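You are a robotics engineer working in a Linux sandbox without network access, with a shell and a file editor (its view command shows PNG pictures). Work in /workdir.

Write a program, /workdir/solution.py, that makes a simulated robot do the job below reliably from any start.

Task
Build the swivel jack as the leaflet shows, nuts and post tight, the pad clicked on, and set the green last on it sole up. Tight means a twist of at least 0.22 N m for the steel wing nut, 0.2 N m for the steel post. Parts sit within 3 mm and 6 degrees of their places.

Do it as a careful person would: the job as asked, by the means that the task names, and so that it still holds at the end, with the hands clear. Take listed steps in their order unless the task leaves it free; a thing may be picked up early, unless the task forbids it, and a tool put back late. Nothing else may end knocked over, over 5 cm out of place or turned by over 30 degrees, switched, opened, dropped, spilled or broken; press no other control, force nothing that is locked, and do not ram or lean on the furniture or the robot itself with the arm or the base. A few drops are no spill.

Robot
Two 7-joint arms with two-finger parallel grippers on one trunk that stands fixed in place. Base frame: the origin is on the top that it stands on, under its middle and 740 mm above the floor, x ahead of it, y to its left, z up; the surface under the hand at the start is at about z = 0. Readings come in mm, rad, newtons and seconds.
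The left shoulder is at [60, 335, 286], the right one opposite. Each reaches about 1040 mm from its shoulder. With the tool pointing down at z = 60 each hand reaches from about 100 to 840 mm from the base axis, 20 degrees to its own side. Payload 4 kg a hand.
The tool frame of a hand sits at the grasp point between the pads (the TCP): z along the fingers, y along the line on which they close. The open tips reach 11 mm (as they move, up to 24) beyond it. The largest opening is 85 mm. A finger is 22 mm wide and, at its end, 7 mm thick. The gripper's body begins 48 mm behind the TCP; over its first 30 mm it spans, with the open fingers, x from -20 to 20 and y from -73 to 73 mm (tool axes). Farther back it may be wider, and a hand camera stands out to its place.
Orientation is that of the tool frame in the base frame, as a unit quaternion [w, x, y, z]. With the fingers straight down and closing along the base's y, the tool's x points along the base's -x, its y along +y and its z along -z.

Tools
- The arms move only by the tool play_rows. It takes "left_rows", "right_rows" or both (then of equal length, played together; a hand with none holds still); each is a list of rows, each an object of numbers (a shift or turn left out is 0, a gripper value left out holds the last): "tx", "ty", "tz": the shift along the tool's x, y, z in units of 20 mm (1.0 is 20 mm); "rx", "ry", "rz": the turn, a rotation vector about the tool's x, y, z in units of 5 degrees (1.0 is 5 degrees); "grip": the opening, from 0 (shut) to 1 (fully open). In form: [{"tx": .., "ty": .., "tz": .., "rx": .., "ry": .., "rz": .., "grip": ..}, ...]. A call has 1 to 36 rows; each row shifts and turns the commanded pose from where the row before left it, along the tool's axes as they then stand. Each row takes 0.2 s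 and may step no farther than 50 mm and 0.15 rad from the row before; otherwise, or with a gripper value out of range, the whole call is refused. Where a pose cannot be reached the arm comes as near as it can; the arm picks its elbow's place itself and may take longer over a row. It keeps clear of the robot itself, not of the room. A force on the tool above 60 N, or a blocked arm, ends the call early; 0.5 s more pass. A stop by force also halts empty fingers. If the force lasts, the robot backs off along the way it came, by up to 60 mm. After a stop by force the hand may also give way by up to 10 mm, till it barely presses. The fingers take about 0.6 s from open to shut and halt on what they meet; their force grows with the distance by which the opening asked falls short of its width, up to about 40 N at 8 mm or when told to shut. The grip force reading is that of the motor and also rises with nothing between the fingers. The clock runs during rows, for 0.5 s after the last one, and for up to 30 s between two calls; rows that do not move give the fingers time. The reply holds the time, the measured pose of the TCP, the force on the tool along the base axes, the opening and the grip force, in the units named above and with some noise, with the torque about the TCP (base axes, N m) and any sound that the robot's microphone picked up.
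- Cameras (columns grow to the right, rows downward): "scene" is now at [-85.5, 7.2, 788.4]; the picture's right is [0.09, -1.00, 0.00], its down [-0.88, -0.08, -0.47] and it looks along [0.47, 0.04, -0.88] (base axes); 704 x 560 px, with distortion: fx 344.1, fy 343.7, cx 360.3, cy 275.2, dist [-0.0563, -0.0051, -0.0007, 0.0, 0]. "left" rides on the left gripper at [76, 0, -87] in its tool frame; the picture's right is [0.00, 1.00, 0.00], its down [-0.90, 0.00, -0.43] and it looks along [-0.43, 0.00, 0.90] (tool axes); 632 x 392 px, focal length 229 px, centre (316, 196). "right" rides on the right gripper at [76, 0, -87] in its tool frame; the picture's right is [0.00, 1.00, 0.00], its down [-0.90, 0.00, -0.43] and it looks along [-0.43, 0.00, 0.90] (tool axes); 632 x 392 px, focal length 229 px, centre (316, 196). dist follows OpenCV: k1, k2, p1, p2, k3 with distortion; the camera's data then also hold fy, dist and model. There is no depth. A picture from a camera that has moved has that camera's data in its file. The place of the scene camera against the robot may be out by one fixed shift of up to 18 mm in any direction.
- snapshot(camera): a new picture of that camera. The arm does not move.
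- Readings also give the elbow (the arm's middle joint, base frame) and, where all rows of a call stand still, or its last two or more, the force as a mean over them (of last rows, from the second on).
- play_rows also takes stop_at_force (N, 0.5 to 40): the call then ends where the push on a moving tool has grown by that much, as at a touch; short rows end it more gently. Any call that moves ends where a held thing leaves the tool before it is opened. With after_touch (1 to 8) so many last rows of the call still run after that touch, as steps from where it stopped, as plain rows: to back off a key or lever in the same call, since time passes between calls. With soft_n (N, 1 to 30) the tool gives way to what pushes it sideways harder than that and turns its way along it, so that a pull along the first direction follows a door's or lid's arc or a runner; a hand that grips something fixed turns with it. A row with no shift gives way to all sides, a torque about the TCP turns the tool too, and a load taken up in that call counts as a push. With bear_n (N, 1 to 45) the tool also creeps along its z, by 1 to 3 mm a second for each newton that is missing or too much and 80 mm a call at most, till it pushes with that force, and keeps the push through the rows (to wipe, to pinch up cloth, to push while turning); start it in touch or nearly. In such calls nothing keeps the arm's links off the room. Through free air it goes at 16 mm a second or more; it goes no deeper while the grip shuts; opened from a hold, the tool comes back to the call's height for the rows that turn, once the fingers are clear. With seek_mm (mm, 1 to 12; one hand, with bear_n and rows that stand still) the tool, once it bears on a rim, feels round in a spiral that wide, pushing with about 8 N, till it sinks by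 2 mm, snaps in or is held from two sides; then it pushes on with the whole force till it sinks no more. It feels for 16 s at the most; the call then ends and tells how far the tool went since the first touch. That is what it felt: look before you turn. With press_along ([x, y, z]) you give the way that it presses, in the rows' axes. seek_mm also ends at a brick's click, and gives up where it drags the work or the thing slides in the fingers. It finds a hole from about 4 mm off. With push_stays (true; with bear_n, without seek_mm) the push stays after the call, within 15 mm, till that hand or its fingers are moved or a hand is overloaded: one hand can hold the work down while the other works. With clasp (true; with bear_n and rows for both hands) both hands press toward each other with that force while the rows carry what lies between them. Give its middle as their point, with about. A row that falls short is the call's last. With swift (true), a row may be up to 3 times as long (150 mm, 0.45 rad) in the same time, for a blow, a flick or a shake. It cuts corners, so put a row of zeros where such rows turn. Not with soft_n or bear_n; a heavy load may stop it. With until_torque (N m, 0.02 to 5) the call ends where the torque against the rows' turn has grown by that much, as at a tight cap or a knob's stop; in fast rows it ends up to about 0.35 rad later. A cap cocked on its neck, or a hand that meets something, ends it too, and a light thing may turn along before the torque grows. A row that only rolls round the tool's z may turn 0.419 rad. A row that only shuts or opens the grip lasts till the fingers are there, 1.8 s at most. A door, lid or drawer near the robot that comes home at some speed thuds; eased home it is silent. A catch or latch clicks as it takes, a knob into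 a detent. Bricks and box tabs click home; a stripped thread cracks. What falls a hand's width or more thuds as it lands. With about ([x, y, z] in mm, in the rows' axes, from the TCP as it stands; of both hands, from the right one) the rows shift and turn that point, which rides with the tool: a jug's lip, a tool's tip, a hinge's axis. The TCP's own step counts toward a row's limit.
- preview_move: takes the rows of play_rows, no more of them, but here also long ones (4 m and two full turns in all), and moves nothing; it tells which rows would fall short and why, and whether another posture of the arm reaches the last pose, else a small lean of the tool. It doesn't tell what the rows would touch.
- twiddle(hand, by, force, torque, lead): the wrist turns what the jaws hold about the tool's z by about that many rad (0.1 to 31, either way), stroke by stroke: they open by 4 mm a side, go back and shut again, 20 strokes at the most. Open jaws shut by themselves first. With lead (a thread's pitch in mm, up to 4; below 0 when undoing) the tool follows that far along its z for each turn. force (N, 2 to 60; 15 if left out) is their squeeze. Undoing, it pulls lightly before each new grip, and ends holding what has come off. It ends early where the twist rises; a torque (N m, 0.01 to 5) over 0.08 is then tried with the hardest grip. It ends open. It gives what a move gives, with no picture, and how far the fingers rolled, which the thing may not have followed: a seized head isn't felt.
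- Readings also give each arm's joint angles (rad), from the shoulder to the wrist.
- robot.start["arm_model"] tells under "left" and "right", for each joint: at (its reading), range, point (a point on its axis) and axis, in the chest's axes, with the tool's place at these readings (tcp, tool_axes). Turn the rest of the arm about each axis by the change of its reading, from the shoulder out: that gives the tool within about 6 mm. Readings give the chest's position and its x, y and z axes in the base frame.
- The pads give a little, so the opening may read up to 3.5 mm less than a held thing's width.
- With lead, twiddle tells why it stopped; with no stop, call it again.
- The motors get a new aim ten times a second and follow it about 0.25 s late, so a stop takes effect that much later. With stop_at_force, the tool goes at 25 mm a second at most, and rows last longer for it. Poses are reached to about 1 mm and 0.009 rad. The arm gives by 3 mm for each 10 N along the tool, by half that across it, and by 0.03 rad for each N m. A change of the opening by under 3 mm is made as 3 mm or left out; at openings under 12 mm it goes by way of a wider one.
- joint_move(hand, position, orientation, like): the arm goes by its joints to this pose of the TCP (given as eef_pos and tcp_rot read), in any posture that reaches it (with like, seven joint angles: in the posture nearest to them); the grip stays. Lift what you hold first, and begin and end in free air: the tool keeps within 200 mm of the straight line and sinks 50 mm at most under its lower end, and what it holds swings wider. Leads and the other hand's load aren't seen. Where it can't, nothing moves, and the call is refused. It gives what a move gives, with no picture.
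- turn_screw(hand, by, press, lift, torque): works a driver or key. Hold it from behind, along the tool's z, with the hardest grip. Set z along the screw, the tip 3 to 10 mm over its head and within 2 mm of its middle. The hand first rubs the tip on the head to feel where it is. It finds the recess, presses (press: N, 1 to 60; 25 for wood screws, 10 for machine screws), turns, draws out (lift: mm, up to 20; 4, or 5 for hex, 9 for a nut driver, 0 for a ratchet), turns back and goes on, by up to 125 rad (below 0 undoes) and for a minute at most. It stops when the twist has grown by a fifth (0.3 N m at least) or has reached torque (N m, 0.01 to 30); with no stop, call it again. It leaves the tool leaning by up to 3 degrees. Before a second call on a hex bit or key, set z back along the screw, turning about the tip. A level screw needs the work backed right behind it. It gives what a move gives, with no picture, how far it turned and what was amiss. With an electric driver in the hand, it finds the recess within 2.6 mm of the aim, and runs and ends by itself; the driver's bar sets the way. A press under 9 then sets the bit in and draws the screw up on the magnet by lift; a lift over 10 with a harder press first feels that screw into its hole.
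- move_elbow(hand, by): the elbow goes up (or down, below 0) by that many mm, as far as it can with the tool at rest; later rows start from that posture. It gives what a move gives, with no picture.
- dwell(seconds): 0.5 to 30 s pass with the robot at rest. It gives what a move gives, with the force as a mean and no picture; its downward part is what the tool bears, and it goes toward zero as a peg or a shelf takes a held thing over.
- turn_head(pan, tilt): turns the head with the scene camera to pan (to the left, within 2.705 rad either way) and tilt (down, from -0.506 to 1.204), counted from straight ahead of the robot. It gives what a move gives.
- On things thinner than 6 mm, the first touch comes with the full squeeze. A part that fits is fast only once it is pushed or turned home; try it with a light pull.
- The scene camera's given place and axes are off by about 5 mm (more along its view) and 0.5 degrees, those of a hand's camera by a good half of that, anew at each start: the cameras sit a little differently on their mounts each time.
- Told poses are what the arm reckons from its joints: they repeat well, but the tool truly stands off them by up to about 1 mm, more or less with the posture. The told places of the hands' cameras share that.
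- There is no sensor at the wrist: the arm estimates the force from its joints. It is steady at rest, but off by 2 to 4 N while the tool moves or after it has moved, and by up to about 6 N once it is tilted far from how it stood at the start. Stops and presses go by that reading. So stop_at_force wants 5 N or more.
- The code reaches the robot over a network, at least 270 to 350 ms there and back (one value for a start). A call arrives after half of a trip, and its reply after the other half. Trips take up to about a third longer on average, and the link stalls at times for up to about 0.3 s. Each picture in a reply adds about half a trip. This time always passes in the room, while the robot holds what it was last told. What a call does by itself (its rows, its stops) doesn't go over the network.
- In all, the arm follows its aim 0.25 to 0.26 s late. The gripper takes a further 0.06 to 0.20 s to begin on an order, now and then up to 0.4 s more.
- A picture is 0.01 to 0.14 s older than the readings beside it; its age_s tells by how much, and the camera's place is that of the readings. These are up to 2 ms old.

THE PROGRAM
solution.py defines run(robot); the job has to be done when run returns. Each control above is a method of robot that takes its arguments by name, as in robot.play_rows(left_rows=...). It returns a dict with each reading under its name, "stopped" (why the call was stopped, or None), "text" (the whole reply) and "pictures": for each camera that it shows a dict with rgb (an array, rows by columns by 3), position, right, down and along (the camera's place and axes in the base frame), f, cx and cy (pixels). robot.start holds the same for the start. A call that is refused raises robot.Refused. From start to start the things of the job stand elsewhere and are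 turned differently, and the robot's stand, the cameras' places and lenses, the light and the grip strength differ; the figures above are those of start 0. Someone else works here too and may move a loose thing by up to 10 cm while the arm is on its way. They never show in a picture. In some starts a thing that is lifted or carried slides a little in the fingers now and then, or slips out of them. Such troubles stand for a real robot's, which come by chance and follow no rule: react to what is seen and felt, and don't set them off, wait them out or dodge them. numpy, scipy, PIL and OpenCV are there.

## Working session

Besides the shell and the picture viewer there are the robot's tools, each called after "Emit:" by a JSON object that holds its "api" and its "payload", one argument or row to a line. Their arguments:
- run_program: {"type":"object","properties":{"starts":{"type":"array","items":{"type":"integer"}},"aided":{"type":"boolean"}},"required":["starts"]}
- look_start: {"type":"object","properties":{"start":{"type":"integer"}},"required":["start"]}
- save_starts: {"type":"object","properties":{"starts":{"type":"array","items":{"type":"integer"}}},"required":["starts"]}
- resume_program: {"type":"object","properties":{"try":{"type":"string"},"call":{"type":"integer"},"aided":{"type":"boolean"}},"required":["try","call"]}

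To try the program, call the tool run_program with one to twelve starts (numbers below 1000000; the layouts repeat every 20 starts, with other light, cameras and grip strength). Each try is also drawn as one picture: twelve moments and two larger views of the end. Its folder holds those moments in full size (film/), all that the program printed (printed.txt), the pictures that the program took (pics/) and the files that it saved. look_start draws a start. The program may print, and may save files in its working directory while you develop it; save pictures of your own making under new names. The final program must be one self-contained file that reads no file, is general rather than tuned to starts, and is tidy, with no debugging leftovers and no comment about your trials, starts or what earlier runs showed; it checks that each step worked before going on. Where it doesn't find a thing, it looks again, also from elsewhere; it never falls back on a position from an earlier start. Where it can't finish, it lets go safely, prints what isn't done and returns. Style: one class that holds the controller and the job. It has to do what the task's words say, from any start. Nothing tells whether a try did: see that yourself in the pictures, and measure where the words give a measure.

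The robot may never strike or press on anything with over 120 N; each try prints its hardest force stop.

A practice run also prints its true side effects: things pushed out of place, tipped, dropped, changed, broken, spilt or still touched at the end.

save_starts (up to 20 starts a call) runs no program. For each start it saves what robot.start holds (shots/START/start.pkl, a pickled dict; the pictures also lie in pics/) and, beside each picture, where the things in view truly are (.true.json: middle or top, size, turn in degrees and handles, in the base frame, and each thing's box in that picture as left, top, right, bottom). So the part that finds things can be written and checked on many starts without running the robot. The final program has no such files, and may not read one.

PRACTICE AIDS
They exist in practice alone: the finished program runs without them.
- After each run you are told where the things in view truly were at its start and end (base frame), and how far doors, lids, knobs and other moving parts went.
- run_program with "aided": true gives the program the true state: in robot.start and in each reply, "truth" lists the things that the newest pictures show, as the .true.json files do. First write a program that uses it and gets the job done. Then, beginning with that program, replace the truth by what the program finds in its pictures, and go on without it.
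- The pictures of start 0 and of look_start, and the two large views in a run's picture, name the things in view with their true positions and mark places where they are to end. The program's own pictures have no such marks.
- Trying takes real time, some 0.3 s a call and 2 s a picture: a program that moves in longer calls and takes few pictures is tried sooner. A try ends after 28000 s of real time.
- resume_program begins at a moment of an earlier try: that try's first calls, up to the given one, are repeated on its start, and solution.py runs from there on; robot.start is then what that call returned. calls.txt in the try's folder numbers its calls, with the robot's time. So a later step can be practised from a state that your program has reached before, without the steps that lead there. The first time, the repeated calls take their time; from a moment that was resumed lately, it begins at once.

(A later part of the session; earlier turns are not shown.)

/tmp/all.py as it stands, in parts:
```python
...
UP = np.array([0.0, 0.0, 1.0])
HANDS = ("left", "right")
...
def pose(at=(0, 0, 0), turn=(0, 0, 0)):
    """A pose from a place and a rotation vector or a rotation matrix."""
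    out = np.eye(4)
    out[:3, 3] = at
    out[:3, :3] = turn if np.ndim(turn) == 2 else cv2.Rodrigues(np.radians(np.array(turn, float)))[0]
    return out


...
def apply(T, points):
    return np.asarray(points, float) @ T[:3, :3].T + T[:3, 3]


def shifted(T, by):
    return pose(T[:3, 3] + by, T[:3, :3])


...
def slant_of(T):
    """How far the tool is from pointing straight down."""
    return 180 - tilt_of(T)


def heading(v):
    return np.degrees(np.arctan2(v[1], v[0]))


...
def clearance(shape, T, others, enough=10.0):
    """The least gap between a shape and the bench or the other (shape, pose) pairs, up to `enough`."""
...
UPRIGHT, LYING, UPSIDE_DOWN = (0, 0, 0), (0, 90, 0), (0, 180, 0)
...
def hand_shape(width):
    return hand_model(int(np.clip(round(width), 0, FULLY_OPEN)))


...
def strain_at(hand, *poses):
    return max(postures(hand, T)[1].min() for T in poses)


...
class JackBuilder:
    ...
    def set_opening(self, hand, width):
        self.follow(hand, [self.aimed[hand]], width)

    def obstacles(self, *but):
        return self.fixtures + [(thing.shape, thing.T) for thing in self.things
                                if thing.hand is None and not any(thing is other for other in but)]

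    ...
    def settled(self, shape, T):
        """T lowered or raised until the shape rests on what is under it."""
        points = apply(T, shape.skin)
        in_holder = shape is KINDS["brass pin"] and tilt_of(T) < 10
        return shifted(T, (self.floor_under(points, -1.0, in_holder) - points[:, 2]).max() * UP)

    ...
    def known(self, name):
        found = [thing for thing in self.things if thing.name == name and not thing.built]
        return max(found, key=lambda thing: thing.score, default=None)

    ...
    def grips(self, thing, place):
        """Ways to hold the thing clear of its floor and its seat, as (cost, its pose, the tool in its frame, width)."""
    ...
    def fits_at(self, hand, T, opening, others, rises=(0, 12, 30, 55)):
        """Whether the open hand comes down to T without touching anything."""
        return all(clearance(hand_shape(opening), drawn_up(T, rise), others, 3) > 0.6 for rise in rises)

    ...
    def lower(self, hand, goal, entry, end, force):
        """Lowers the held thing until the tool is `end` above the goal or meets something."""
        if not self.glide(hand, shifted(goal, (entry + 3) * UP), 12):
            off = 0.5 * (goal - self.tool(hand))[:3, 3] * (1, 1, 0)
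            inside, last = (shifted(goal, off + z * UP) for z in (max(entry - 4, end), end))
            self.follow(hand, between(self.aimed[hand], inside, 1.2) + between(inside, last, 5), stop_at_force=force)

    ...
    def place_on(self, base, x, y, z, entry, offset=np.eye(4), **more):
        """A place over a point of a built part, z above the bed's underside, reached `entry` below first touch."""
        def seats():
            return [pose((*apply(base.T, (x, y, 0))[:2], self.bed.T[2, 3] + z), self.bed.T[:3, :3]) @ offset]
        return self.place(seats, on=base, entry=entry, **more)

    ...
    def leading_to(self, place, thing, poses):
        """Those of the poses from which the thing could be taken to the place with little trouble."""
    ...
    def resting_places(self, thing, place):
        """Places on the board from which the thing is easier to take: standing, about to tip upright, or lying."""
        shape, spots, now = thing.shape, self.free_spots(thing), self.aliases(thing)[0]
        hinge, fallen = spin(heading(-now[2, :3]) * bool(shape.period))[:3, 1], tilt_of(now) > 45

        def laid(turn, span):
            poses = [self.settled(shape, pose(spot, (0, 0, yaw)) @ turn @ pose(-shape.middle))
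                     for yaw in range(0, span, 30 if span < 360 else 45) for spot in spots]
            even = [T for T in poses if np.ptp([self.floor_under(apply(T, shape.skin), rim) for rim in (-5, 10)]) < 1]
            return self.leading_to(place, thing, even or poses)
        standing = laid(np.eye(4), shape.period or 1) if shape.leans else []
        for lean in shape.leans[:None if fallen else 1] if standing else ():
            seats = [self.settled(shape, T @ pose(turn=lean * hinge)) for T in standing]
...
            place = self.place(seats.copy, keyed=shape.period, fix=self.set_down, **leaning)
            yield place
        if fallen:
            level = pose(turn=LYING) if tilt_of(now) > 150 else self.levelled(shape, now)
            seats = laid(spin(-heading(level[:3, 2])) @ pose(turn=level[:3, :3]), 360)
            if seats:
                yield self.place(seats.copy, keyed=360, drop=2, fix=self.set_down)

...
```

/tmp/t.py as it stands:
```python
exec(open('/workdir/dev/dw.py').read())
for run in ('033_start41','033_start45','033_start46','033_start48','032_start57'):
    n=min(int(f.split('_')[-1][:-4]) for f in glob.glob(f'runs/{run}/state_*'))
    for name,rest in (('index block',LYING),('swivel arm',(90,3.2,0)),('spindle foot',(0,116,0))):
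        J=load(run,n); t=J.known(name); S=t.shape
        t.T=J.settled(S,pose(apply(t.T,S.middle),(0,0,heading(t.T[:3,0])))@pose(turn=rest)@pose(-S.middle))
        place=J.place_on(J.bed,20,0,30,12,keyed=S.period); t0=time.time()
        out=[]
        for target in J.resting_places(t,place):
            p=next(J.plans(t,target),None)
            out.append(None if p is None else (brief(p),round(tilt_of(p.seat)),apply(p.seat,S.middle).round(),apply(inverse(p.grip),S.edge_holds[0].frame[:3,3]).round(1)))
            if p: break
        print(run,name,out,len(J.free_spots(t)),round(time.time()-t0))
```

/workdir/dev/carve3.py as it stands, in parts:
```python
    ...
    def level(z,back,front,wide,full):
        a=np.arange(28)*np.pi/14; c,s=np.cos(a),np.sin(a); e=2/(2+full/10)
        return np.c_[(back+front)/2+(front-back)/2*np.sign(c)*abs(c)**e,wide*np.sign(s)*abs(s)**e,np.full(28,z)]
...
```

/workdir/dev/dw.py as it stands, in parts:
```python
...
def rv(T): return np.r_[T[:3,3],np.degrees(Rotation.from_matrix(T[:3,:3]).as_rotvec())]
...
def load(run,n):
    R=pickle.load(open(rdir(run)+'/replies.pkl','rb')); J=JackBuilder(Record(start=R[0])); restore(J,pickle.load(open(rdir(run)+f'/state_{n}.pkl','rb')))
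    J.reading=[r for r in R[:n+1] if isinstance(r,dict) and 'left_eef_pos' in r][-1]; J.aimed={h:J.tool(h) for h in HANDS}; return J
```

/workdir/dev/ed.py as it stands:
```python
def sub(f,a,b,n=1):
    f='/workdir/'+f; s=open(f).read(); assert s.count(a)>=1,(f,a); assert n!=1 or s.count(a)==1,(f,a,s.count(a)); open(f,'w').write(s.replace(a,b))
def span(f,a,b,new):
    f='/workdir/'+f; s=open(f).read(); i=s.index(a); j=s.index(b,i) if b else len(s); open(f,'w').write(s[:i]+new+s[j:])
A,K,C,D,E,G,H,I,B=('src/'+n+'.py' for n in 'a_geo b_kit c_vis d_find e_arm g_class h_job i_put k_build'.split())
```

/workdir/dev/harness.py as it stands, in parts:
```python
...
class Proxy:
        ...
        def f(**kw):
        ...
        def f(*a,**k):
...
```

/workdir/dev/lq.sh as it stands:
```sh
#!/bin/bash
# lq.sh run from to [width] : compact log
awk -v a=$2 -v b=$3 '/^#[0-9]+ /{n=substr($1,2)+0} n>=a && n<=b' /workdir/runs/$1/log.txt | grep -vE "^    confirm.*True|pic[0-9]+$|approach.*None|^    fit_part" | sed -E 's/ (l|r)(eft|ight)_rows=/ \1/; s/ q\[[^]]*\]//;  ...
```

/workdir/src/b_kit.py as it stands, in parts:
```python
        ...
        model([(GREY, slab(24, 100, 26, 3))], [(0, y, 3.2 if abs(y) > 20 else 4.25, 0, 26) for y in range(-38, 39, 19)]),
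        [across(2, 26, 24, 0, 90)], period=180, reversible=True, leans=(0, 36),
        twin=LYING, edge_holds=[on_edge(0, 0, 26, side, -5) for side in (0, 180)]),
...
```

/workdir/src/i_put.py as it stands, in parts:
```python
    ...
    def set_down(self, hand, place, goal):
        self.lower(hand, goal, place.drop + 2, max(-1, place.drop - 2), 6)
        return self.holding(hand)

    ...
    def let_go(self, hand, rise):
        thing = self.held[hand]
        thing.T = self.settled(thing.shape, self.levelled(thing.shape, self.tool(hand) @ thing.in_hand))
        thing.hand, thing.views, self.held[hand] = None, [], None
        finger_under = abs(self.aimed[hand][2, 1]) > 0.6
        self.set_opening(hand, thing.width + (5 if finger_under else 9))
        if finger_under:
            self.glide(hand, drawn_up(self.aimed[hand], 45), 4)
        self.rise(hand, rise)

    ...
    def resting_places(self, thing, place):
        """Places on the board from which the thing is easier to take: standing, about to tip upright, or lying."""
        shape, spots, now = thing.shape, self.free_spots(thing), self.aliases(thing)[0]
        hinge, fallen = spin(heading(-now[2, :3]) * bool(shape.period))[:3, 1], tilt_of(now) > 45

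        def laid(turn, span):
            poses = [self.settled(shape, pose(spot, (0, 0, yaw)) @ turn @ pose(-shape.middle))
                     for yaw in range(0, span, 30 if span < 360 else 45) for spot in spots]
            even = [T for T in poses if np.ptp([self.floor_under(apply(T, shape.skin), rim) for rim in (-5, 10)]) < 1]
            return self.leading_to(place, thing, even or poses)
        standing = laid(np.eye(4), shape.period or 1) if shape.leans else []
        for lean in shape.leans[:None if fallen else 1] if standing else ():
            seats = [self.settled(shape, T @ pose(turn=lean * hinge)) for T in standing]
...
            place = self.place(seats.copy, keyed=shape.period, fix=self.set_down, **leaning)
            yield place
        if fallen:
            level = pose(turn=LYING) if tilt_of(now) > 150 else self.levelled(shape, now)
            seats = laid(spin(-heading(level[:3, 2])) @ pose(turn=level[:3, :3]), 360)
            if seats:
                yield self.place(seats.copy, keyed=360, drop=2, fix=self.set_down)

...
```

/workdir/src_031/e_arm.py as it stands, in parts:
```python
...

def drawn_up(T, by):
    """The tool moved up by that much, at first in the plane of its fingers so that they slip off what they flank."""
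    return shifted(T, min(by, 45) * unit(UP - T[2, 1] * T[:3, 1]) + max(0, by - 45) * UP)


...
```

```bash
cd /workdir && for r in runs/034_*; do echo == $r; grep -E "=====|TRUE|set_down|lower h|Error|take ->|shift|put_down" $r/log.txt | cut -c1-170; done
```

```text
== runs/034_start41
===== survey  done at call 47 t 74.3
    lower h=1.8 of 3 off(tool) [-0.1  1.4]
    set_down left . [184.4 555.8  45.5 124.3  26.6   3.2] -> True 
TRUE [('index block', [185.0, 541.0, 24.0], -10.0, 90)]
===== messed index block 66
    lower h=3.7 of 4 off(tool) [-0.4  0.3]
    set_down left . [390.7 368.4  51.2 161.1  66.8 -17.4] -> True 
    lower h=0.1 of 3 off(tool) [ 0.3 -0.2]
    set_down left . [ 378.5  350.3   46.9 -121.9   34.6  -16.1] -> True 
TRUE [('index block', [387.0, 361.0, 25.0], 59.0, 0)]
===== fetched index block 128
    lower h=0.8 of 3 off(tool) [ 0.4 -0.3]
    set_down left . [ 374.3  342.    46.3 -124.5   33.4  -16. ] -> True 
TRUE [('index block', [381.0, 353.0, 24.0], 168.0, 90)]
===== messed index block 146
    lower h=1.2 of 3 off(tool) [-0.4 -1.5]
    set_down left . [ 375.4  350.6   47.9 -123.5   29.8  -20.6] -> True 
    lower h=4.2 of 3 off(tool) [ 0.1 -3.9]
    set_down left . [ 376.6  350.9   49.5 -123.9   27.6  -21. ] -> True 
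    lower h=1.4 of 3 off(tool) [0.6 1.1]
    set_down left . [384.7 375.3  45.2  38.7 143.8  73. ] -> True 
TRUE [('index block', [397.0, 391.0, 25.0], -119.0, 180)]
===== fetched index block 261
===== MESS FAILED spindle foot
== runs/034_start45
===== survey  done at call 47 t 72.7
    lower h=0.6 of 3 off(tool) [-0.  -0.4]
    set_down left . [ 218.8  467.1   46.3 -123.6  -40.    29.4] -> True 
TRUE [('index block', [207.0, 476.0, 24.0], -12.0, 90)]
===== messed index block 79
    lower h=1.0 of 3 off(tool) [ 0.5 -0.8]
    set_down left . [ 220.7 -137.5   53.7 -105.5   80.6  -45.6] -> True 
    lower h=1.5 of 3 off(tool) [-0.2 -1.4]
    set_down left . [ 220.2 -136.    45.8  -95.7   94.4  -49.1] -> True 
TRUE [('index block', [235.0, -136.0, 25.0], 0.0, 180)]
===== fetched index block 141
    lower h=1.1 of 3 off(tool) [-0.1  0.7]
    set_down right . [ 256.6 -135.5   46.2   96.1  -96.2  -46.7] -> True 
TRUE [('index block', [244.0, -136.0, 24.0], -8.0, 90)]
===== messed index block 162
    lower h=3.1 of 3 off(tool) [ 0.4 -2.6]
    set_down left . [ 220.5 -139.5   45.8  -94.4   94.7  -47.2] -> True 
    lower h=1.8 of 3 off(tool) [ 0.3 -1.7]
    set_down left . [ 220.4 -136.4   45.4  -95.3   95.   -49.6] -> True 
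TRUE [('index block', [234.0, -136.0, 25.0], -1.0, 180)]
===== fetched index block 223
===== MESS FAILED spindle foot
== runs/034_start46
===== survey  done at call 46 t 72.9
    lower h=3.0 of 3 off(tool) [ 0.3 -1.9]
    set_down left . [ 406.7  359.4   46.3 -128.    -0.3    0.5] -> True 
TRUE [('index block', [406.0, 371.0, 24.0], -15.0, 90)]
===== messed index block 64
    lower h=0.7 of 3 off(tool) [ 0.3 -0.8]
    set_down left . [ 402.5  365.    54.7 -122.5  -11.5  -12.4] -> True 
    lower h=-0.1 of 3 off(tool) [-0.2  0. ]
    set_down left . [ 407.3  367.3   46.  -126.     0.5    1.5] -> True 
TRUE [('index block', [408.0, 385.0, 25.0], 89.0, 180)]
===== fetched index block 123
    lower h=2.0 of 3 off(tool) [-0.5 -1.8]
    set_down left . [ 406.7  359.3   46.  -128.    -0.4    1. ] -> True 
TRUE [('index block', [405.0, 373.0, 24.0], 165.0, 90)]
===== messed index block 141
    lower h=4.2 of 3 off(tool) [ 0.4 -3.6]
    set_down left . [ 406.7  367.3   45.3 -126.    -0.    -0.5] -> True 
    lower h=4.0 of 3 off(tool) [-0.1  3.3]
    set_down left . [ 415.7  368.9   45.3   38.1 -143.6  -72.8] -> True 
    lower h=7.5 of 4 off(tool) [ 1.5 -0.1]
    set_down left . [ 281.8 -192.    52.2 -161.4  -66.7  -16.8] -> True 
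    lower h=1.3 of 3 off(tool) [ 0.4 -1.5]
    set_down left . [ 406.3  366.3   45.3 -126.    -0.8    1.5] -> True 
TRUE [('index block', [411.0, 379.0, 25.0], -90.0, 0)]
===== fetched index block 242
    lower h=59.4 of 64 off(tool) [-0.8 59.4]
TRUE [('swivel arm', [435.0, 163.0, 70.0], -160.0, 5)]
===== messed swivel arm 262
TRUE [('swivel arm', [435.0, 163.0, 70.0], -160.0, 5)]
===== fetched swivel arm 279
== runs/034_start57
===== survey  done at call 47 t 71.2
    lower h=2.2 of 3 off(tool) [-0.4  2. ]
    set_down left . [421.5 448.   45.3 114.2  58.1  19.4] -> True 
TRUE [('index block', [428.0, 436.0, 24.0], 167.0, 90)]
===== messed index block 68
    lower h=-0.2 of 3 off(tool) [ 0.1 -0.1]
    set_down left . [ 435.6  420.4   46.4 -122.2  -34.    16.5] -> True 
TRUE [('index block', [428.0, 436.0, 25.0], -59.0, 0)]
===== fetched index block 106
    lower h=1.5 of 3 off(tool) [ 0.1 -0.8]
    set_down left . [ 448.8  412.4   46.4 -124.4  -33.9   17.2] -> True 
TRUE [('index block', [441.0, 424.0, 24.0], -13.0, 90)]
===== messed index block 124
    lower h=0.3 of 3 off(tool) [ 0.1 -0.2]
    set_down left . [ 437.1  417.8   45.3 -126.     0.1   -0.2] -> True 
TRUE [('index block', [436.0, 431.0, 25.0], 90.0, 180)]
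===== fetched index block 162
    lower h=53.2 of 57 off(tool) [ 0.1 53.2]
TRUE [('spindle foot', [339.0, 355.0, 27.0], 77.0, 116)]
===== messed spindle foot 180
    lower h=-0.0 of 3 off(tool) [-0.  -0.3]
    set_down left . [314.7 373.4  57.8 120.5   4.9 -24.7] -> True 
TRUE [('spindle foot', [340.0, 352.0, 40.0], -78.0, 0)]
===== fetched spindle foot 216
```

```bash
cd /workdir && for r in 034_start41 034_start45 034_start46 034_start57; do echo == $r; dev/lq.sh $r 48 300 150 | grep -B2 -A2 "lower h" | grep -v "^--\|set_down" ; done | cut -c1-110
```

```text
== 034_start41
#58 t124 l3 p[184.3,555.6,50.9] F[-1.4,-2.4,-0.2] Mz0.21 w24.1 
#59 t126 l7 sf=6 p[184.5,556.0,47.3] F[-2.0,-1.7,3.5] Mz0.25 w24.1 r6 FORCE
 lower h=1.8 of 3 off(tool) [-0.1 1.4]
#60 t127 l1 p[184.5,556.0,47.2] F[-2.3,-1.7,2.9] Mz0.25 w29.1 
#86 t168 l3 p[390.4,368.3,60.3] F[-0.6,-3.7,4.8] Mz-0.11 w26.3 
#87 t170 l8 sf=6 p[391.2,368.4,54.9] F[-0.4,-0.7,1.4] Mz0.0 w26.0 r7 FORCE
 lower h=3.7 of 4 off(tool) [-0.4 0.3]
#88 t171 l1 p[391.2,368.3,54.8] F[0.0,-1.6,1.8] Mz0.0 w35.3 
#106 t214 l3 p[378.5,350.2,52.1] F[-0.8,-3.7,-1.7] Mz0.15 w26.0 
#107 t217 l7 sf=6 p[378.8,350.3,47.0] F[-2.7,-3.7,-0.1] Mz-0.01 w26.0 
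 lower h=0.1 of 3 off(tool) [0.3 -0.2]
#108 t218 l1 p[378.8,350.2,46.1] F[-2.5,-4.3,-2.4] Mz0.03 w31.1 
#139 t268 l3 p[374.1,342.7,52.2] F[-2.4,-4.3,-3.3] Mz-0.01 w24.1 
#140 t270 l7 sf=6 p[374.4,341.3,47.1] F[-1.3,-5.1,-2.8] Mz0.16 w24.1 r7 FORCE
 lower h=0.8 of 3 off(tool) [0.4 -0.3]
#141 t272 l1 p[374.4,341.2,47.0] F[-0.7,-5.1,-2.6] Mz0.2 w29.1 
#163 t308 l3 p[375.5,350.9,53.4] F[-1.3,-4.0,-3.5] Mz0.15 w26.0 
#164 t311 l7 sf=6 p[375.4,351.6,49.1] F[-1.6,-3.1,-1.3] Mz0.14 w26.0 r7 FORCE
 lower h=1.2 of 3 off(tool) [-0.4 -1.5]
#165 t312 l1 p[375.4,351.6,49.1] F[-1.6,-3.5,-0.8] Mz0.16 w31.1 
#216 t412 l3 p[377.1,351.9,55.7] F[-2.1,-4.5,2.2] Mz0.01 w25.5 
#217 t414 l7 sf=6 p[376.8,351.7,53.7] F[-2.1,-4.6,-2.0] Mz-0.01 w25.5 r5 FORCE
 lower h=4.2 of 3 off(tool) [0.1 -3.9]
#218 t415 l1 p[377.1,350.6,53.8] F[-1.5,-4.1,-2.2] Mz0.0 w30.8 
#238 t460 l6 p[384.5,375.8,50.7] F[-3.0,-5.3,-3.2] Mz0.02 w26.0 
#239 t462 l7 sf=6 p[384.1,375.6,46.6] F[-3.2,-4.1,-1.1] Mz-0.02 w26.0 r7 FORCE
 lower h=1.4 of 3 off(tool) [0.6 1.1]
#240 t464 l1 p[384.2,375.5,46.5] F[-2.8,-4.4,-1.8] Mz-0.01 w31.6 
== 034_start45
#72 t141 l3 p[219.4,467.2,53.6] F[2.9,0.8,1.7] Mz0.42 w24.0 
#73 t143 l8 sf=6 p[218.9,467.1,46.9] F[2.2,-1.5,6.0] Mz0.19 w24.0 
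 lower h=0.6 of 3 off(tool) [-0. -0.4]
#74 t145 l1 p[219.0,467.0,46.7] F[2.4,-1.0,2.6] Mz0.24 w29.2 
#99 t189 l3 p[219.1,-137.6,59.6] F[-0.3,0.3,0.0] Mz0.02 w26.0 
#100 t192 l7 sf=6 p[220.9,-137.9,54.7] F[-0.9,0.7,2.9] Mz0.03 w26.0 
 lower h=1.0 of 3 off(tool) [0.5 -0.8]
#101 t193 l1 p[220.8,-137.8,54.6] F[-0.6,0.8,-0.6] Mz-0.04 w31.3 
#120 t225 l3 p[220.1,-135.9,51.4] F[-0.8,0.4,-2.6] Mz0.23 w26.0 
#121 t227 l7 sf=6 p[220.5,-135.8,47.3] F[-1.1,-0.8,0.4] Mz0.33 w26.0 r7 FORCE
 lower h=1.5 of 3 off(tool) [-0.2 -1.4]
#122 t228 l1 p[220.5,-135.8,47.3] F[-1.6,-0.5,0.4] Mz0.32 w31.3 
#155 t288 r3 p[256.5,-135.7,51.9] F[-0.1,-2.9,0.1] Mz-0.43 w24.0 
#156 t290 r7 sf=6 p[256.9,-135.4,47.3] F[-1.0,-2.2,1.6] Mz-0.36 w24.0 r7 FORCE
 lower h=1.1 of 3 off(tool) [-0.1 0.7]
#157 t291 r1 p[257.0,-135.4,47.2] F[-0.6,-2.3,1.1] Mz-0.36 w29.2 
#181 t335 l3 p[220.3,-139.1,52.3] F[-1.1,-0.7,-0.5] Mz0.16 w26.4 
#182 t337 l8 sf=6 p[220.7,-139.9,48.9] F[0.5,0.4,0.6] Mz0.03 w26.4 r8 FORCE
 lower h=3.1 of 3 off(tool) [0.4 -2.6]
#183 t339 l1 p[220.7,-140.0,48.8] F[0.5,0.3,0.5] Mz0.02 w31.6 
#202 t367 l3 p[220.3,-135.6,51.0] F[-1.6,-0.5,-1.8] Mz0.13 w26.0 
#203 t369 l7 sf=6 p[220.8,-136.6,47.2] F[-0.6,-1.0,0.7] Mz0.23 w26.0 r7 FORCE
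 lower h=1.8 of 3 off(tool) [0.3 -1.7]
#204 t371 l1 p[220.8,-136.7,47.2] F[-0.6,-0.3,0.6] Mz0.19 w31.3 
== 034_start46
#57 t123 l3 p[406.4,359.4,52.1] F[0.1,-1.1,-1.4] Mz0.38 w24.4 
#58 t126 l7 sf=6 p[407.0,358.6,49.3] F[-1.4,-1.2,1.4] Mz0.14 w24.4 r6 FORCE
 lower h=3.0 of 3 off(tool) [0.3 -1.9]
#59 t127 l1 p[406.8,359.8,49.3] F[-0.5,-1.2,0.3] Mz0.17 w29.7 
#81 t169 l3 p[402.4,365.3,61.0] F[-0.5,0.3,-0.8] Mz0.01 w26.0 
#82 t171 l7 sf=6 p[402.6,365.5,55.4] F[1.5,-0.6,4.1] Mz0.29 w26.0 
 lower h=0.7 of 3 off(tool) [0.3 -0.8]
#83 t173 l1 p[402.5,365.5,55.3] F[0.3,-0.4,0.5] Mz0.26 w30.8 
#102 t206 l3 p[407.7,367.2,51.7] F[-1.2,0.3,-1.5] Mz0.13 w26.5 
#103 t208 l7 sf=6 p[407.1,367.3,45.9] F[1.2,0.4,3.3] Mz0.13 w26.5 
 lower h=-0.1 of 3 off(tool) [-0.2 0. ]
#104 t209 l1 p[406.5,367.4,44.4] F[-1.8,-0.6,0.7] Mz-0.12 w31.5 
#134 t259 l3 p[406.5,359.6,51.3] F[-1.1,-0.2,-1.5] Mz0.16 w23.9 
#135 t261 l7 sf=6 p[406.2,359.8,48.0] F[-1.4,0.0,1.6] Mz0.04 w23.9 r6 FORCE
 lower h=2.0 of 3 off(tool) [-0.5 -1.8]
#136 t263 l1 p[406.1,359.7,47.9] F[0.1,0.4,0.8] Mz0.2 w29.2 
#161 t303 l3 p[406.8,368.0,51.1] F[-0.7,-1.6,-2.6] Mz0.03 w26.0 
#162 t305 l7 sf=6 p[407.1,367.6,49.5] F[-0.2,-0.5,0.8] Mz0.24 w26.0 r5 FORCE
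 lower h=4.2 of 3 off(tool) [0.4 -3.6]
#163 t307 l1 p[407.2,367.7,49.5] F[-0.6,-0.3,0.5] Mz-0.03 w31.3 
#183 t345 l3 p[416.5,369.4,50.9] F[0.1,-0.2,-1.3] Mz0.24 w26.0 
#184 t347 l7 sf=6 p[415.7,369.1,49.3] F[-0.2,-0.3,0.2] Mz0.03 w26.0 r6 FORCE
 lower h=4.0 of 3 off(tool) [-0.1 3.3]
#185 t349 l1 p[415.7,369.0,49.3] F[-1.0,-1.2,0.8] Mz0.05 w31.3 
#207 t392 l3 p[281.8,-191.9,59.7] F[-0.2,1.0,1.3] Mz0.07 w26.0 
#208 t394 l8 sf=6 p[281.7,-191.9,59.7] F[0.1,0.6,0.3] Mz0.07 w26.0 r5 FORCE
 lower h=7.5 of 4 off(tool) [1.5 -0.1]
#209 t396 l1 p[281.7,-191.9,59.6] F[-0.3,0.1,-0.3] Mz0.08 w34.7 
#221 t418 l3 p[405.4,366.4,51.2] F[-0.6,-1.2,-1.8] Mz0.21 w26.0 
#222 t421 l7 sf=6 p[406.7,367.0,46.6] F[-0.8,-0.6,-0.6] Mz0.27 w26.0 r7 FORCE
 lower h=1.3 of 3 off(tool) [0.4 -1.5]
#223 t422 l1 p[406.7,367.0,46.6] F[-0.1,-1.0,-0.4] Mz0.25 w31.3 
#253 t476 l1 p[446.8,113.4,98.0] F[-0.8,-0.5,-5.0] Mz0.48 w36.1 
#254 t478 l7 sf=6 p[446.5,113.5,91.3] F[0.6,-0.7,-4.4] Mz0.11 w36.1 
 lower h=59.4 of 64 off(tool) [-0.8 59.4]
#255 t479 l1 p[446.7,113.6,90.4] F[-0.6,0.3,-3.7] Mz0.24 w43.2 
#256 t480 l1 swift=True p[411.1,217.9,91.2] F[1.2,-0.1,-3.6] Mz0.14 w42.8 
== 034_start57
#61 t126 l3 p[421.7,448.3,51.3] F[0.4,0.9,-0.7] Mz-0.08 w24.1 
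#62 t128 l7 sf=6 p[421.8,447.6,47.5] F[1.0,0.6,0.6] Mz-0.04 w24.1 r7 FORCE
 lower h=2.2 of 3 off(tool) [-0.4 2. ]
#63 t130 l1 p[421.8,447.6,47.5] F[0.6,0.3,0.8] Mz-0.06 w29.2 
#85 t166 l3 p[435.6,420.0,52.3] F[-0.5,-2.8,-0.8] Mz-0.11 w26.3 
#86 t168 l7 sf=6 p[435.5,420.8,46.2] F[-0.3,-2.3,2.8] Mz-0.03 w26.3 
 lower h=-0.2 of 3 off(tool) [0.1 -0.1]
#87 t170 l1 p[435.6,420.5,45.1] F[0.0,-2.8,-0.1] Mz0.04 w31.3 
#117 t216 l3 p[449.4,411.9,52.7] F[-1.0,-2.8,-2.4] Mz-0.23 w24.1 
#118 t219 l7 sf=6 p[449.2,411.9,47.9] F[-1.7,-2.9,-0.5] Mz-0.24 w24.1 r7 FORCE
 lower h=1.5 of 3 off(tool) [0.1 -0.8]
#119 t220 l1 p[449.3,411.9,47.8] F[-1.4,-3.1,-0.3] Mz-0.26 w29.2 
#141 t259 l3 p[437.1,417.6,50.0] F[-0.1,-2.0,-0.4] Mz-0.01 w25.9 
#142 t261 l7 sf=6 p[437.2,417.8,45.6] F[-0.1,-3.7,3.8] Mz-0.04 w25.9 
 lower h=0.3 of 3 off(tool) [0.1 -0.2]
#143 t263 l1 p[437.2,417.6,45.6] F[-1.2,-3.1,-0.9] Mz-0.09 w31.3 
#173 t310 l1 p[305.7,354.4,98.4] F[-0.6,-1.3,-3.5] Mz0.21 w51.8 
#174 t313 l7 sf=6 p[305.7,354.6,91.2] F[-1.0,-2.4,-3.1] Mz0.31 w51.8 
 lower h=53.2 of 57 off(tool) [0.1 53.2]
#175 t314 l1 p[305.7,354.4,90.3] F[-1.3,-3.2,-4.9] Mz0.37 w58.0 
#176 t316 l1 swift=True p[329.3,462.0,90.5] F[-0.9,-3.1,-5.2] Mz0.21 w58.0 
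#194 t347 l3 p[315.0,373.8,63.9] F[-0.5,-1.8,-2.9] Mz0.07 w10.1 
#195 t349 l7 sf=6 p[314.7,373.9,57.8] F[-1.1,-0.9,-1.2] Mz0.06 w10.1 
 lower h=-0.0 of 3 off(tool) [-0. -0.3]
#196 t350 l1 p[314.8,373.4,56.6] F[-0.6,-0.9,-1.6] Mz-0.06 w14.8 
```

```bash
cd /workdir && cat > /tmp/e.py <<'EOF'
exec(open('/workdir/dev/ed.py').read())
sub(I,'self.lower(hand, goal, place.drop + 2, max(-1, place.drop - 2), 6)','self.lower(hand, goal, place.drop + 2, -0.7 if finger_under(goal) else max(-0.5, place.drop - 2), 12)')
sub(I,'''            leaning = dict(drop=1 if shape.edge_holds else 3, slant=67) if lean else {}
            place = self.place(seats.copy, keyed=shape.period, fix=self.set_down, **leaning)
            yield place
''','''            leaning = dict(drop=3, slant=67) if lean else {}
            yield self.place(seats.copy, keyed=shape.period, fix=self.set_down, **leaning)
''')
sub(I,'''        finger_under = abs(self.aimed[hand][2, 1]) > 0.6
        self.set_opening(hand, thing.width + (5 if finger_under else 9))
        if finger_under:
''','''        self.set_opening(hand, thing.width + (5 if finger_under(self.aimed[hand]) else 9))
        if finger_under(self.aimed[hand]):
''')
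sub(E,'def drawn_up(T, by):','''def finger_under(T):
    """Whether the tool leans so that one finger is under what it holds."""
    return abs(T[2, 1]) > 0.6


def drawn_up(T, by):''')
sub(K,'leans=(0, 36),','leans=(0, 35),')
EOF
python3 /tmp/e.py; python3 /tmp/t.py | cut -c1-150
```

```text
033_start41 index block [None, None] 3 2
033_start41 swivel arm [None, None, None] 1 1
033_start41 spindle foot [None, ('<plan left c7.6 at[287.5 398.1  62.3] lean90 slant26 open28>', 36, array([288., 467.,  50.]), array([-70. ,   0. ,  
033_start45 index block [None, None] 3 2
033_start45 swivel arm [None, None, None] 1 1
033_start45 spindle foot [None, ('<plan left c7.8 at[288.  348.9  62.3] lean90 slant26 open28>', 36, array([245., 373.,  50.]), array([-70. ,   0. ,  
033_start46 index block [None, ('<plan left c7.6 at[452.4 280.6  52.9] lean90 slant0 open44>', 35, array([407., 390.,  28.]), array([ 0. ,  0. , 28.9]
033_start46 swivel arm [None, None, ('<plan right c7.8 at[472.1 119.8  50.8] lean90 slant14 open32>', 44, array([464., 134.,  61.]), array([-0. ,  0. 
033_start46 spindle foot [None, ('<plan left c7.5 at[339.3 299.1  62.2] lean90 slant26 open28>', 36, array([317., 369.,  50.]), array([-70. ,   0. ,  
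033_start48 index block [None, None] 2 1
033_start48 swivel arm [None, None, ('<plan right c7.4 at[380.  161.3  51.1] lean90 slant2 open32>', 44, array([455., 180.,  61.]), array([ 0. ,  0. ,
033_start48 spindle foot [None, ('<plan left c8.3 at[287.9 298.6  62.3] lean90 slant26 open28>', 36, array([304., 367.,  51.]), array([-70. ,   0. ,  
032_start57 index block [None, None] 4 2
032_start57 swivel arm [None, None, ('<plan left c7.0 at[492.7 158.9  50.4] lean90 slant14 open32>', 44, array([423., 189.,  61.]), array([-0. ,  0. ,
032_start57 spindle foot [None, ('<plan left c7.4 at[338.5 349.2  62.2] lean90 slant26 open28>', 36, array([407., 419.,  50.]), array([-70. ,   0. ,  
```

```bash
cd /workdir && cat > /tmp/e.py <<'EOF'
exec(open('/workdir/dev/ed.py').read())
sub(I,'def laid(turn, span):','def laid(turn, span, onward):')
sub(I,'return self.leading_to(place, thing, even or poses)','return self.leading_to(onward, thing, even or poses)')
sub(I,'laid(np.eye(4), shape.period or 1)','laid(np.eye(4), shape.period or 1, place)')
sub(I,'''            yield self.place(seats.copy, keyed=shape.period, fix=self.set_down, **leaning)
''','''            place = self.place(seats.copy, keyed=shape.period, fix=self.set_down, **leaning)
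            yield place
''')
sub(I,'pose(turn=level[:3, :3]), 360)','pose(turn=level[:3, :3]), 360, place)')
EOF
python3 /tmp/e.py; cat > /tmp/t2.py <<'EOF'
exec(open('/workdir/dev/dw.py').read())
for run,name,rest in (('033_start41','index block',LYING),('033_start41','swivel arm',(90,3.2,0))):
        n=min(int(f.split('_')[-1][:-4]) for f in glob.glob(f'runs/{run}/state_*'))
        J=load(run,n); t=J.known(name); S=t.shape
        t.T=J.settled(S,pose(apply(t.T,S.middle),(0,0,heading(t.T[:3,0])))@pose(turn=rest)@pose(-S.middle))
        place=J.place_on(J.bed,20,0,30,12,keyed=S.period)
        target=list(J.resting_places(t,place))[1]
        print(rv(t.T),[rv(s).round() for s in target.seats()])
        for cost,T,grip,w in J.grips(t,target):
            at=T@grip
            print(round(cost,1),rv(at).round(),round(slant_of(at)),[round(strain_at(h,at),1) for h in HANDS],J.fits_at('left',at,w+11,J.obstacles()),[[ (round(strain_at(h,s@grip),1) ) for h in HANDS]+[round(clearance(hand_shape(w+7),shifted(s@grip,3*UP),J.obstacles(t),3),1)] for s in target.seats()][:5])
EOF
python3 /tmp/t2.py | sed 's/np.float64//g'
```

```text
[195.  521.8  24.2 -82.7  59.5  82.7] [array([326., -87.,  18.,   0.,  35.,   0.]), array([386., 363.,  18.,   0.,  35.,   0.]), array([326., -87.,  18.,  -9.,  34.,  29.]), array([386., 363.,  18.,  -9.,  34.,  29.]), array([326., -87.,  18., -18.,  32.,  58.]), array([386., 363.,  18., -18.,  32.,  58.]), array([326., -87.,  18., -27.,  27.,  87.]), array([386., 363.,  18., -27.,  27.,  87.]), array([326., -87.,  18., -36.,  21., 116.]), array([386., 363.,  18., -36.,  21., 116.]), array([326., -87.,  18., -45.,  12., 144.]), array([386., 363.,  18., -45.,  12., 144.])]
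6.4 [191. 534.  53. -29. 178.   0.] 0 [(inf), (inf)] True [[(0.0), (0.4), (-13.9)], [(inf), (1.2), (-49.3)], [(0.0), (inf), (-5.2)], [(inf), (0.1), (-6.2)], [(1.1), (inf), (-8.2)]]
6.6 [185. 532.  52. -27. 166.   3.] 12 [(inf), (inf)] True [[(0.0), (0.0), (-45.6)], [(inf), (inf), (-4.0)], [(0.0), (inf), (0.3)], [(inf), (0.2), (-43.3)], [(0.1), (inf), (-30.3)]]
6.8 [181. 531.  51. -27. 166.   3.] 12 [(inf), (inf)] True [[(0.0), (0.0), (-48.3)], [(inf), (inf), (-5.8)], [(0.0), (inf), (-0.3)], [(inf), (0.3), (-47.8)], [(0.0), (inf), (-31.2)]]
6.8 [190. 534.  53. -27. 166.   3.] 12 [(inf), (inf)] True [[(0.0), (0.0), (-47.7)], [(inf), (inf), (-2.2)], [(0.0), (inf), (0.9)], [(inf), (0.1), (-38.8)], [(0.1), (inf), (-29.8)]]
6.6 [ 197.  536.   52.   27. -166.    3.] 12 [(0.1), (inf)] True [[(0.0), (inf), (0.3)], [(inf), (0.2), (-42.5)], [(0.0), (inf), (-31.6)], [(inf), (0.0), (-8.6)], [(inf), (inf), (-7.1)]]
6.8 [ 192.  535.   53.   27. -166.    3.] 12 [(0.1), (inf)] True [[(0.0), (inf), (0.9)], [(inf), (0.3), (-47.5)], [(0.0), (inf), (-31.1)], [(inf), (0.0), (-8.6)], [(3.7), (inf), (-7.6)]]
6.8 [ 201.  538.   51.   27. -166.    3.] 12 [(0.1), (inf)] True [[(0.0), (inf), (-0.3)], [(inf), (0.1), (-38.2)], [(0.1), (inf), (-31.0)], [(inf), (0.0), (-8.6)], [(inf), (inf), (-7.1)]]
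7.2 [180. 530.  51. -25. 154.   5.] 24 [(inf), (inf)] True [[(0.1), (0.0), (-20.8)], [(inf), (inf), (-8.9)], [(0.0), (0.4), (-11.1)], [(inf), (1.1), (-42.1)], [(0.0), (inf), (-15.4)]]
7.7 [175. 529.  50. -25. 154.   5.] 24 [(inf), (inf)] True [[(0.1), (0.0), (-16.2)], [(inf), (inf), (-9.4)], [(0.0), (0.4), (-15.1)], [(inf), (1.2), (-41.8)], [(0.0), (inf), (-13.5)]]
7.4 [184. 532.  53. -25. 154.   5.] 24 [(inf), (inf)] True [[(0.0), (0.0), (-25.4)], [(inf), (inf), (-7.8)], [(0.0), (inf), (-6.6)], [(inf), (1.1), (-46.1)], [(0.0), (inf), (-18.1)]]
7.2 [ 202.  538.   51.   25. -154.    5.] 24 [(0.1), (inf)] True [[(0.0), (inf), (-9.9)], [(inf), (0.0), (-9.5)], [(1.4), (inf), (-10.7)], [(0.1), (0.0), (-6.5)], [(inf), (0.4), (-4.7)]]
7.4 [ 198.  536.   53.   25. -154.    5.] 24 [(0.1), (inf)] True [[(0.0), (inf), (-5.1)], [(inf), (0.1), (-9.5)], [(1.3), (inf), (-5.8)], [(0.1), (0.0), (-9.3)], [(inf), (0.4), (-4.8)]]
7.7 [ 206.  539.   50.   25. -154.    5.] 24 [(0.1), (inf)] True [[(0.0), (inf), (-14.5)], [(inf), (0.0), (-9.0)], [(1.6), (inf), (-13.6)], [(0.1), (0.0), (-4.1)], [(inf), (0.4), (-4.3)]]
8.9 [175. 529.  49. -23. 142.   8.] 36 [(inf), (inf)] True [[(inf), (0.0), (-10.9)], [(0.5), (inf), (-11.7)], [(0.1), (0.0), (-34.4)], [(inf), (inf), (-7.2)], [(0.0), (inf), (-5.9)]]
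8.6 [179. 530.  50. -23. 142.   8.] 36 [(inf), (inf)] True [[(inf), (0.0), (-11.4)], [(0.6), (inf), (-11.1)], [(0.1), (0.0), (-35.4)], [(inf), (inf), (-9.9)], [(0.0), (inf), (-5.7)]]
8.9 [ 207.  540.   49.   23. -142.    8.] 36 [(0.3), (inf)] True [[(0.2), (inf), (-49.7)], [(inf), (0.0), (-8.5)], [(inf), (inf), (-16.2)], [(0.0), (0.0), (-5.9)], [(inf), (0.0), (-5.9)]]
8.6 [ 203.  538.   50.   23. -142.    8.] 36 [(0.3), (inf)] True [[(0.1), (inf), (-49.0)], [(inf), (0.0), (-9.1)], [(inf), (inf), (-15.1)], [(0.0), (0.0), (-5.7)], [(inf), (0.0), (-5.7)]]
9.4 [176. 529.  49. -22. 136.   9.] 43 [(inf), (inf)] True [[(inf), (0.0), (-11.4)], [(0.0), (inf), (-13.1)], [(0.0), (0.0), (-44.8)], [(inf), (inf), (-15.5)], [(0.0), (inf), (-5.1)]]
9.4 [ 206.  539.   49.   22. -136.    9.] 43 [(0.3), (inf)] True [[(1.2), (inf), (-49.6)], [(0.7), (0.0), (-7.4)], [(inf), (inf), (-17.2)], [(0.0), (0.0), (-6.4)], [(inf), (0.0), (-5.1)]]
6.4 [ 191.  534.   53. -178.  -29.   -0.] 0 [(inf), (inf)] True [[(0.0), (0.4), (-13.9)], [(inf), (1.8), (-49.3)], [(0.0), (inf), (-5.2)], [(inf), (0.1), (-6.2)], [(1.1), (inf), (-8.2)]]
6.6 [197. 536.  52. 175.  29. -18.] 12 [(0.0), (inf)] True [[(0.0), (inf), (0.3)], [(inf), (0.2), (-42.5)], [(0.0), (inf), (-31.6)], [(inf), (0.0), (-8.6)], [(inf), (inf), (-7.1)]]
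6.8 [201. 538.  51. 175.  29. -18.] 12 [(0.0), (inf)] True [[(0.0), (inf), (-0.3)], [(inf), (0.1), (-38.2)], [(0.1), (inf), (-31.0)], [(inf), (0.0), (-8.6)], [(inf), (inf), (-7.1)]]
6.8 [192. 535.  53. 175.  29. -18.] 12 [(0.0), (inf)] True [[(0.0), (inf), (0.9)], [(inf), (0.3), (-47.5)], [(0.0), (inf), (-31.1)], [(inf), (0.0), (-8.6)], [(3.7), (inf), (-7.6)]]
6.6 [ 185.  532.   52. -175.  -29.  -18.] 12 [(inf), (inf)] True [[(0.0), (0.0), (-45.6)], [(inf), (inf), (-4.0)], [(0.0), (inf), (0.3)], [(inf), (0.5), (-43.3)], [(0.1), (inf), (-30.3)]]
6.8 [ 190.  534.   53. -175.  -29.  -18.] 12 [(inf), (inf)] True [[(0.0), (0.0), (-47.7)], [(inf), (inf), (-2.2)], [(0.0), (inf), (0.9)], [(inf), (0.4), (-38.8)], [(0.1), (inf), (-29.8)]]
6.8 [ 181.  531.   51. -175.  -29.  -18.] 12 [(inf), (inf)] True [[(0.0), (0.0), (-48.3)], [(inf), (inf), (-5.8)], [(0.0), (inf), (-0.3)], [(inf), (0.6), (-47.8)], [(0.0), (inf), (-31.2)]]
7.2 [202. 538.  51. 170.  28. -36.] 24 [(0.0), (inf)] True [[(0.0), (inf), (-9.9)], [(inf), (0.0), (-9.5)], [(1.4), (inf), (-10.7)], [(0.1), (0.0), (-6.5)], [(inf), (0.4), (-4.7)]]
7.7 [206. 539.  50. 170.  28. -36.] 24 [(0.0), (inf)] True [[(0.0), (inf), (-14.5)], [(inf), (0.0), (-9.0)], [(1.6), (inf), (-13.6)], [(0.1), (0.0), (-4.1)], [(inf), (0.4), (-4.3)]]
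7.4 [198. 536.  53. 170.  28. -36.] 24 [(0.0), (inf)] True [[(0.0), (inf), (-5.1)], [(inf), (0.1), (-9.5)], [(1.3), (inf), (-5.8)], [(0.1), (0.0), (-9.3)], [(inf), (0.4), (-4.8)]]
7.2 [ 180.  530.   51. -170.  -28.  -36.] 24 [(inf), (inf)] True [[(0.1), (0.0), (-20.8)], [(inf), (inf), (-8.9)], [(0.0), (0.4), (-11.1)], [(inf), (1.7), (-42.1)], [(0.0), (inf), (-15.4)]]
7.4 [ 184.  532.   53. -170.  -28.  -36.] 24 [(inf), (inf)] True [[(0.0), (0.0), (-25.4)], [(inf), (inf), (-7.8)], [(0.0), (inf), (-6.6)], [(inf), (1.6), (-46.1)], [(0.0), (inf), (-18.1)]]
7.7 [ 175.  529.   50. -170.  -28.  -36.] 24 [(inf), (inf)] True [[(0.1), (0.0), (-16.2)], [(inf), (inf), (-9.4)], [(0.0), (0.4), (-15.1)], [(inf), (1.8), (-41.8)], [(0.0), (inf), (-13.5)]]
8.9 [207. 540.  49. 164.  27. -53.] 36 [(0.0), (inf)] True [[(0.2), (inf), (-49.7)], [(inf), (0.0), (-8.5)], [(inf), (inf), (-16.2)], [(0.0), (0.0), (-5.9)], [(inf), (0.0), (-5.9)]]
8.6 [203. 538.  50. 164.  27. -53.] 36 [(0.0), (inf)] True [[(0.1), (inf), (-49.0)], [(inf), (0.0), (-9.1)], [(inf), (inf), (-15.1)], [(0.0), (0.0), (-5.7)], [(inf), (0.0), (-5.7)]]
8.9 [ 175.  529.   49. -164.  -27.  -53.] 36 [(inf), (inf)] True [[(inf), (0.0), (-10.9)], [(0.5), (inf), (-11.7)], [(0.1), (0.0), (-34.4)], [(inf), (inf), (-7.2)], [(0.0), (inf), (-5.9)]]
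8.6 [ 179.  530.   50. -164.  -27.  -53.] 36 [(inf), (inf)] True [[(inf), (0.0), (-11.4)], [(0.6), (inf), (-11.1)], [(0.1), (0.0), (-35.4)], [(inf), (inf), (-9.9)], [(0.0), (inf), (-5.7)]]
9.4 [206. 539.  49. 159.  26. -63.] 43 [(0.0), (inf)] False [[(0.9), (inf), (-49.6)], [(0.7), (0.0), (-7.4)], [(inf), (inf), (-17.2)], [(0.0), (0.0), (-6.4)], [(inf), (0.0), (-5.1)]]
9.4 [ 176.  529.   49. -159.  -26.  -63.] 43 [(inf), (inf)] True [[(inf), (0.0), (-11.4)], [(0.0), (inf), (-13.1)], [(0.0), (0.0), (-44.8)], [(inf), (inf), (-15.5)], [(0.0), (inf), (-5.1)]]
[369.2 141.9  32.3  65.6  73.5  71.1] [array([415., 281.,  25.,  31., -29., -86.])]
5.4 [371. 213.  51. 121. 131.  -2.] 2 [(0.0), (0.3)] True [[(0.5), (inf), (-46.9)]]
5.7 [370. 217.  50. 115. 124. -14.] 14 [(0.0), (1.1)] True [[(1.0), (inf), (-49.4)]]
5.9 [370. 222.  49. 115. 124. -14.] 14 [(0.0), (1.2)] True [[(1.0), (inf), (-49.1)]]
5.9 [371. 212.  52. 115. 124. -14.] 14 [(0.0), (1.1)] True [[(1.0), (inf), (-48.9)]]
5.5 [ 371.  208.   51. -117. -127.  -10.] 10 [(0.0), (0.0)] True [[(0.2), (inf), (-47.6)]]
5.7 [ 371.  213.   52. -117. -127.  -10.] 10 [(0.0), (0.0)] True [[(0.2), (inf), (-48.1)]]
5.7 [ 371.  204.   50. -117. -127.  -10.] 10 [(0.0), (0.0)] True [[(0.2), (inf), (-47.1)]]
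6.3 [370. 222.  49. 108. 117. -25.] 26 [(0.0), (inf)] True [[(1.5), (1.8), (-47.9)]]
6.5 [370. 226.  47. 108. 117. -25.] 26 [(0.0), (inf)] True [[(1.5), (1.6), (-49.5)]]
6.5 [370. 217.  51. 108. 117. -25.] 26 [(0.0), (inf)] True [[(1.5), (inf), (-48.4)]]
6.1 [ 371.  204.   50. -110. -119.  -21.] 22 [(0.1), (0.0)] True [[(0.0), (inf), (-47.3)]]
6.3 [ 371.  209.   51. -110. -119.  -21.] 22 [(0.1), (0.0)] True [[(0.0), (inf), (-48.0)]]
6.3 [ 372.  200.   48. -110. -119.  -21.] 22 [(0.1), (0.0)] True [[(0.0), (inf), (-46.4)]]
7.4 [370. 225.  47. 101. 109. -35.] 38 [(0.0), (inf)] True [[(1.9), (0.7), (-50.5)]]
7.7 [369. 229.  46. 101. 109. -35.] 38 [(0.0), (inf)] True [[(2.0), (0.7), (-50.5)]]
7.6 [370. 221.  50. 101. 109. -35.] 38 [(0.0), (inf)] True [[(1.9), (0.8), (-48.7)]]
7.0 [ 372.  200.   47. -103. -112.  -31.] 34 [(0.1), (0.0)] True [[(0.0), (inf), (-47.3)]]
7.2 [ 371.  204.   50. -103. -112.  -31.] 34 [(0.1), (0.0)] True [[(0.0), (inf), (-45.8)]]
7.2 [ 372.  196.   46. -103. -112.  -31.] 34 [(0.1), (0.0)] True [[(0.0), (inf), (-46.7)]]
8.2 [370. 227.  45.  96. 104. -40.] 45 [(0.0), (inf)] True [[(2.0), (0.3), (-45.5)]]
8.5 [369. 231.  45.  96. 104. -40.] 45 [(0.0), (inf)] True [[(2.1), (0.3), (-43.0)]]
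8.4 [370. 224.  48.  96. 104. -40.] 45 [(0.0), (inf)] True [[(2.0), (0.3), (-46.7)]]
7.7 [ 372.  198.   46.  -99. -107.  -37.] 41 [(0.1), (0.1)] True [[(0.0), (inf), (-41.5)]]
7.9 [ 372.  202.   49.  -99. -107.  -37.] 41 [(0.1), (0.1)] True [[(0.0), (inf), (-42.8)]]
8.0 [ 372.  194.   46.  -99. -107.  -37.] 41 [(0.1), (0.1)] True [[(0.0), (inf), (-41.2)]]
8.6 [ 372.  196.   44.  -94. -102.  -42.] 48 [(0.1), (0.0)] True [[(0.0), (inf), (-28.4)]]
8.8 [ 372.  200.   48.  -94. -102.  -42.] 48 [(0.1), (0.0)] True [[(0.0), (inf), (-29.8)]]
8.9 [ 372.  193.   44.  -94. -102.  -42.] 48 [(0.1), (0.0)] True [[(0.0), (inf), (-28.3)]]
5.4 [ 371.  213.   51.  131. -121.    2.] 2 [(0.0), (0.3)] True [[(0.5), (inf), (-46.9)]]
5.5 [ 371.  208.   51. -127.  117.   11.] 10 [(0.0), (0.0)] True [[(0.2), (inf), (-47.6)]]
5.7 [ 371.  204.   50. -127.  117.   11.] 10 [(0.0), (0.0)] True [[(0.2), (inf), (-47.1)]]
5.7 [ 371.  213.   52. -127.  117.   11.] 10 [(0.0), (0.0)] True [[(0.2), (inf), (-48.1)]]
5.7 [ 370.  217.   50.  125. -115.   15.] 14 [(0.0), (1.2)] True [[(1.0), (inf), (-49.4)]]
5.9 [ 371.  212.   52.  125. -115.   15.] 14 [(0.0), (1.2)] True [[(1.0), (inf), (-48.9)]]
5.9 [ 370.  222.   49.  125. -115.   15.] 14 [(0.0), (1.3)] True [[(1.0), (inf), (-49.1)]]
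6.1 [ 371.  204.   50. -120.  111.   23.] 22 [(0.0), (0.0)] True [[(0.0), (inf), (-47.3)]]
6.3 [ 372.  200.   48. -120.  111.   23.] 22 [(0.0), (0.0)] True [[(0.0), (inf), (-46.4)]]
6.3 [ 371.  209.   51. -120.  111.   23.] 22 [(0.0), (0.0)] True [[(0.0), (inf), (-48.0)]]
6.3 [ 370.  222.   49.  118. -109.   27.] 26 [(0.1), (inf)] True [[(1.5), (1.8), (-47.9)]]
6.5 [ 370.  217.   51.  118. -109.   27.] 26 [(0.1), (inf)] True [[(1.5), (inf), (-48.4)]]
6.5 [ 370.  226.   47.  118. -109.   27.] 26 [(0.1), (inf)] True [[(1.5), (1.6), (-49.5)]]
7.0 [ 372.  200.   47. -113.  104.   34.] 34 [(0.0), (0.0)] True [[(0.0), (inf), (-47.3)]]
7.2 [ 372.  196.   46. -113.  104.   34.] 34 [(0.0), (0.0)] True [[(0.0), (inf), (-46.7)]]
7.2 [ 371.  204.   50. -113.  104.   34.] 34 [(0.0), (0.0)] True [[(0.0), (inf), (-45.8)]]
7.4 [ 370.  225.   47.  110. -102.   38.] 38 [(0.3), (inf)] True [[(1.9), (0.7), (-50.5)]]
7.6 [ 370.  221.   50.  110. -102.   38.] 38 [(0.3), (inf)] True [[(1.9), (0.8), (-48.7)]]
7.7 [ 369.  229.   46.  110. -102.   38.] 38 [(0.3), (inf)] True [[(2.0), (0.7), (-50.5)]]
7.7 [ 372.  198.   46. -108.  100.   40.] 41 [(0.0), (0.1)] True [[(0.0), (inf), (-41.5)]]
8.0 [ 372.  194.   46. -108.  100.   40.] 41 [(0.0), (0.1)] True [[(0.0), (inf), (-41.2)]]
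7.9 [ 372.  202.   49. -108.  100.   40.] 41 [(0.0), (0.1)] True [[(0.0), (inf), (-42.8)]]
8.2 [370. 227.  45. 105. -97.  44.] 45 [(0.3), (inf)] True [[(2.0), (0.3), (-45.5)]]
8.4 [370. 224.  48. 105. -97.  44.] 45 [(0.3), (inf)] True [[(2.0), (0.3), (-46.7)]]
8.5 [369. 231.  45. 105. -97.  44.] 45 [(0.3), (inf)] True [[(2.1), (0.3), (-43.0)]]
8.6 [ 372.  196.   44. -103.   96.   46.] 48 [(0.0), (0.1)] True [[(0.0), (inf), (-27.7)]]
8.9 [ 372.  193.   44. -103.   96.   46.] 48 [(0.0), (0.1)] True [[(0.0), (inf), (-27.6)]]
8.8 [ 372.  200.   48. -103.   96.   46.] 48 [(0.0), (0.1)] True [[(0.0), (inf), (-29.1)]]
```

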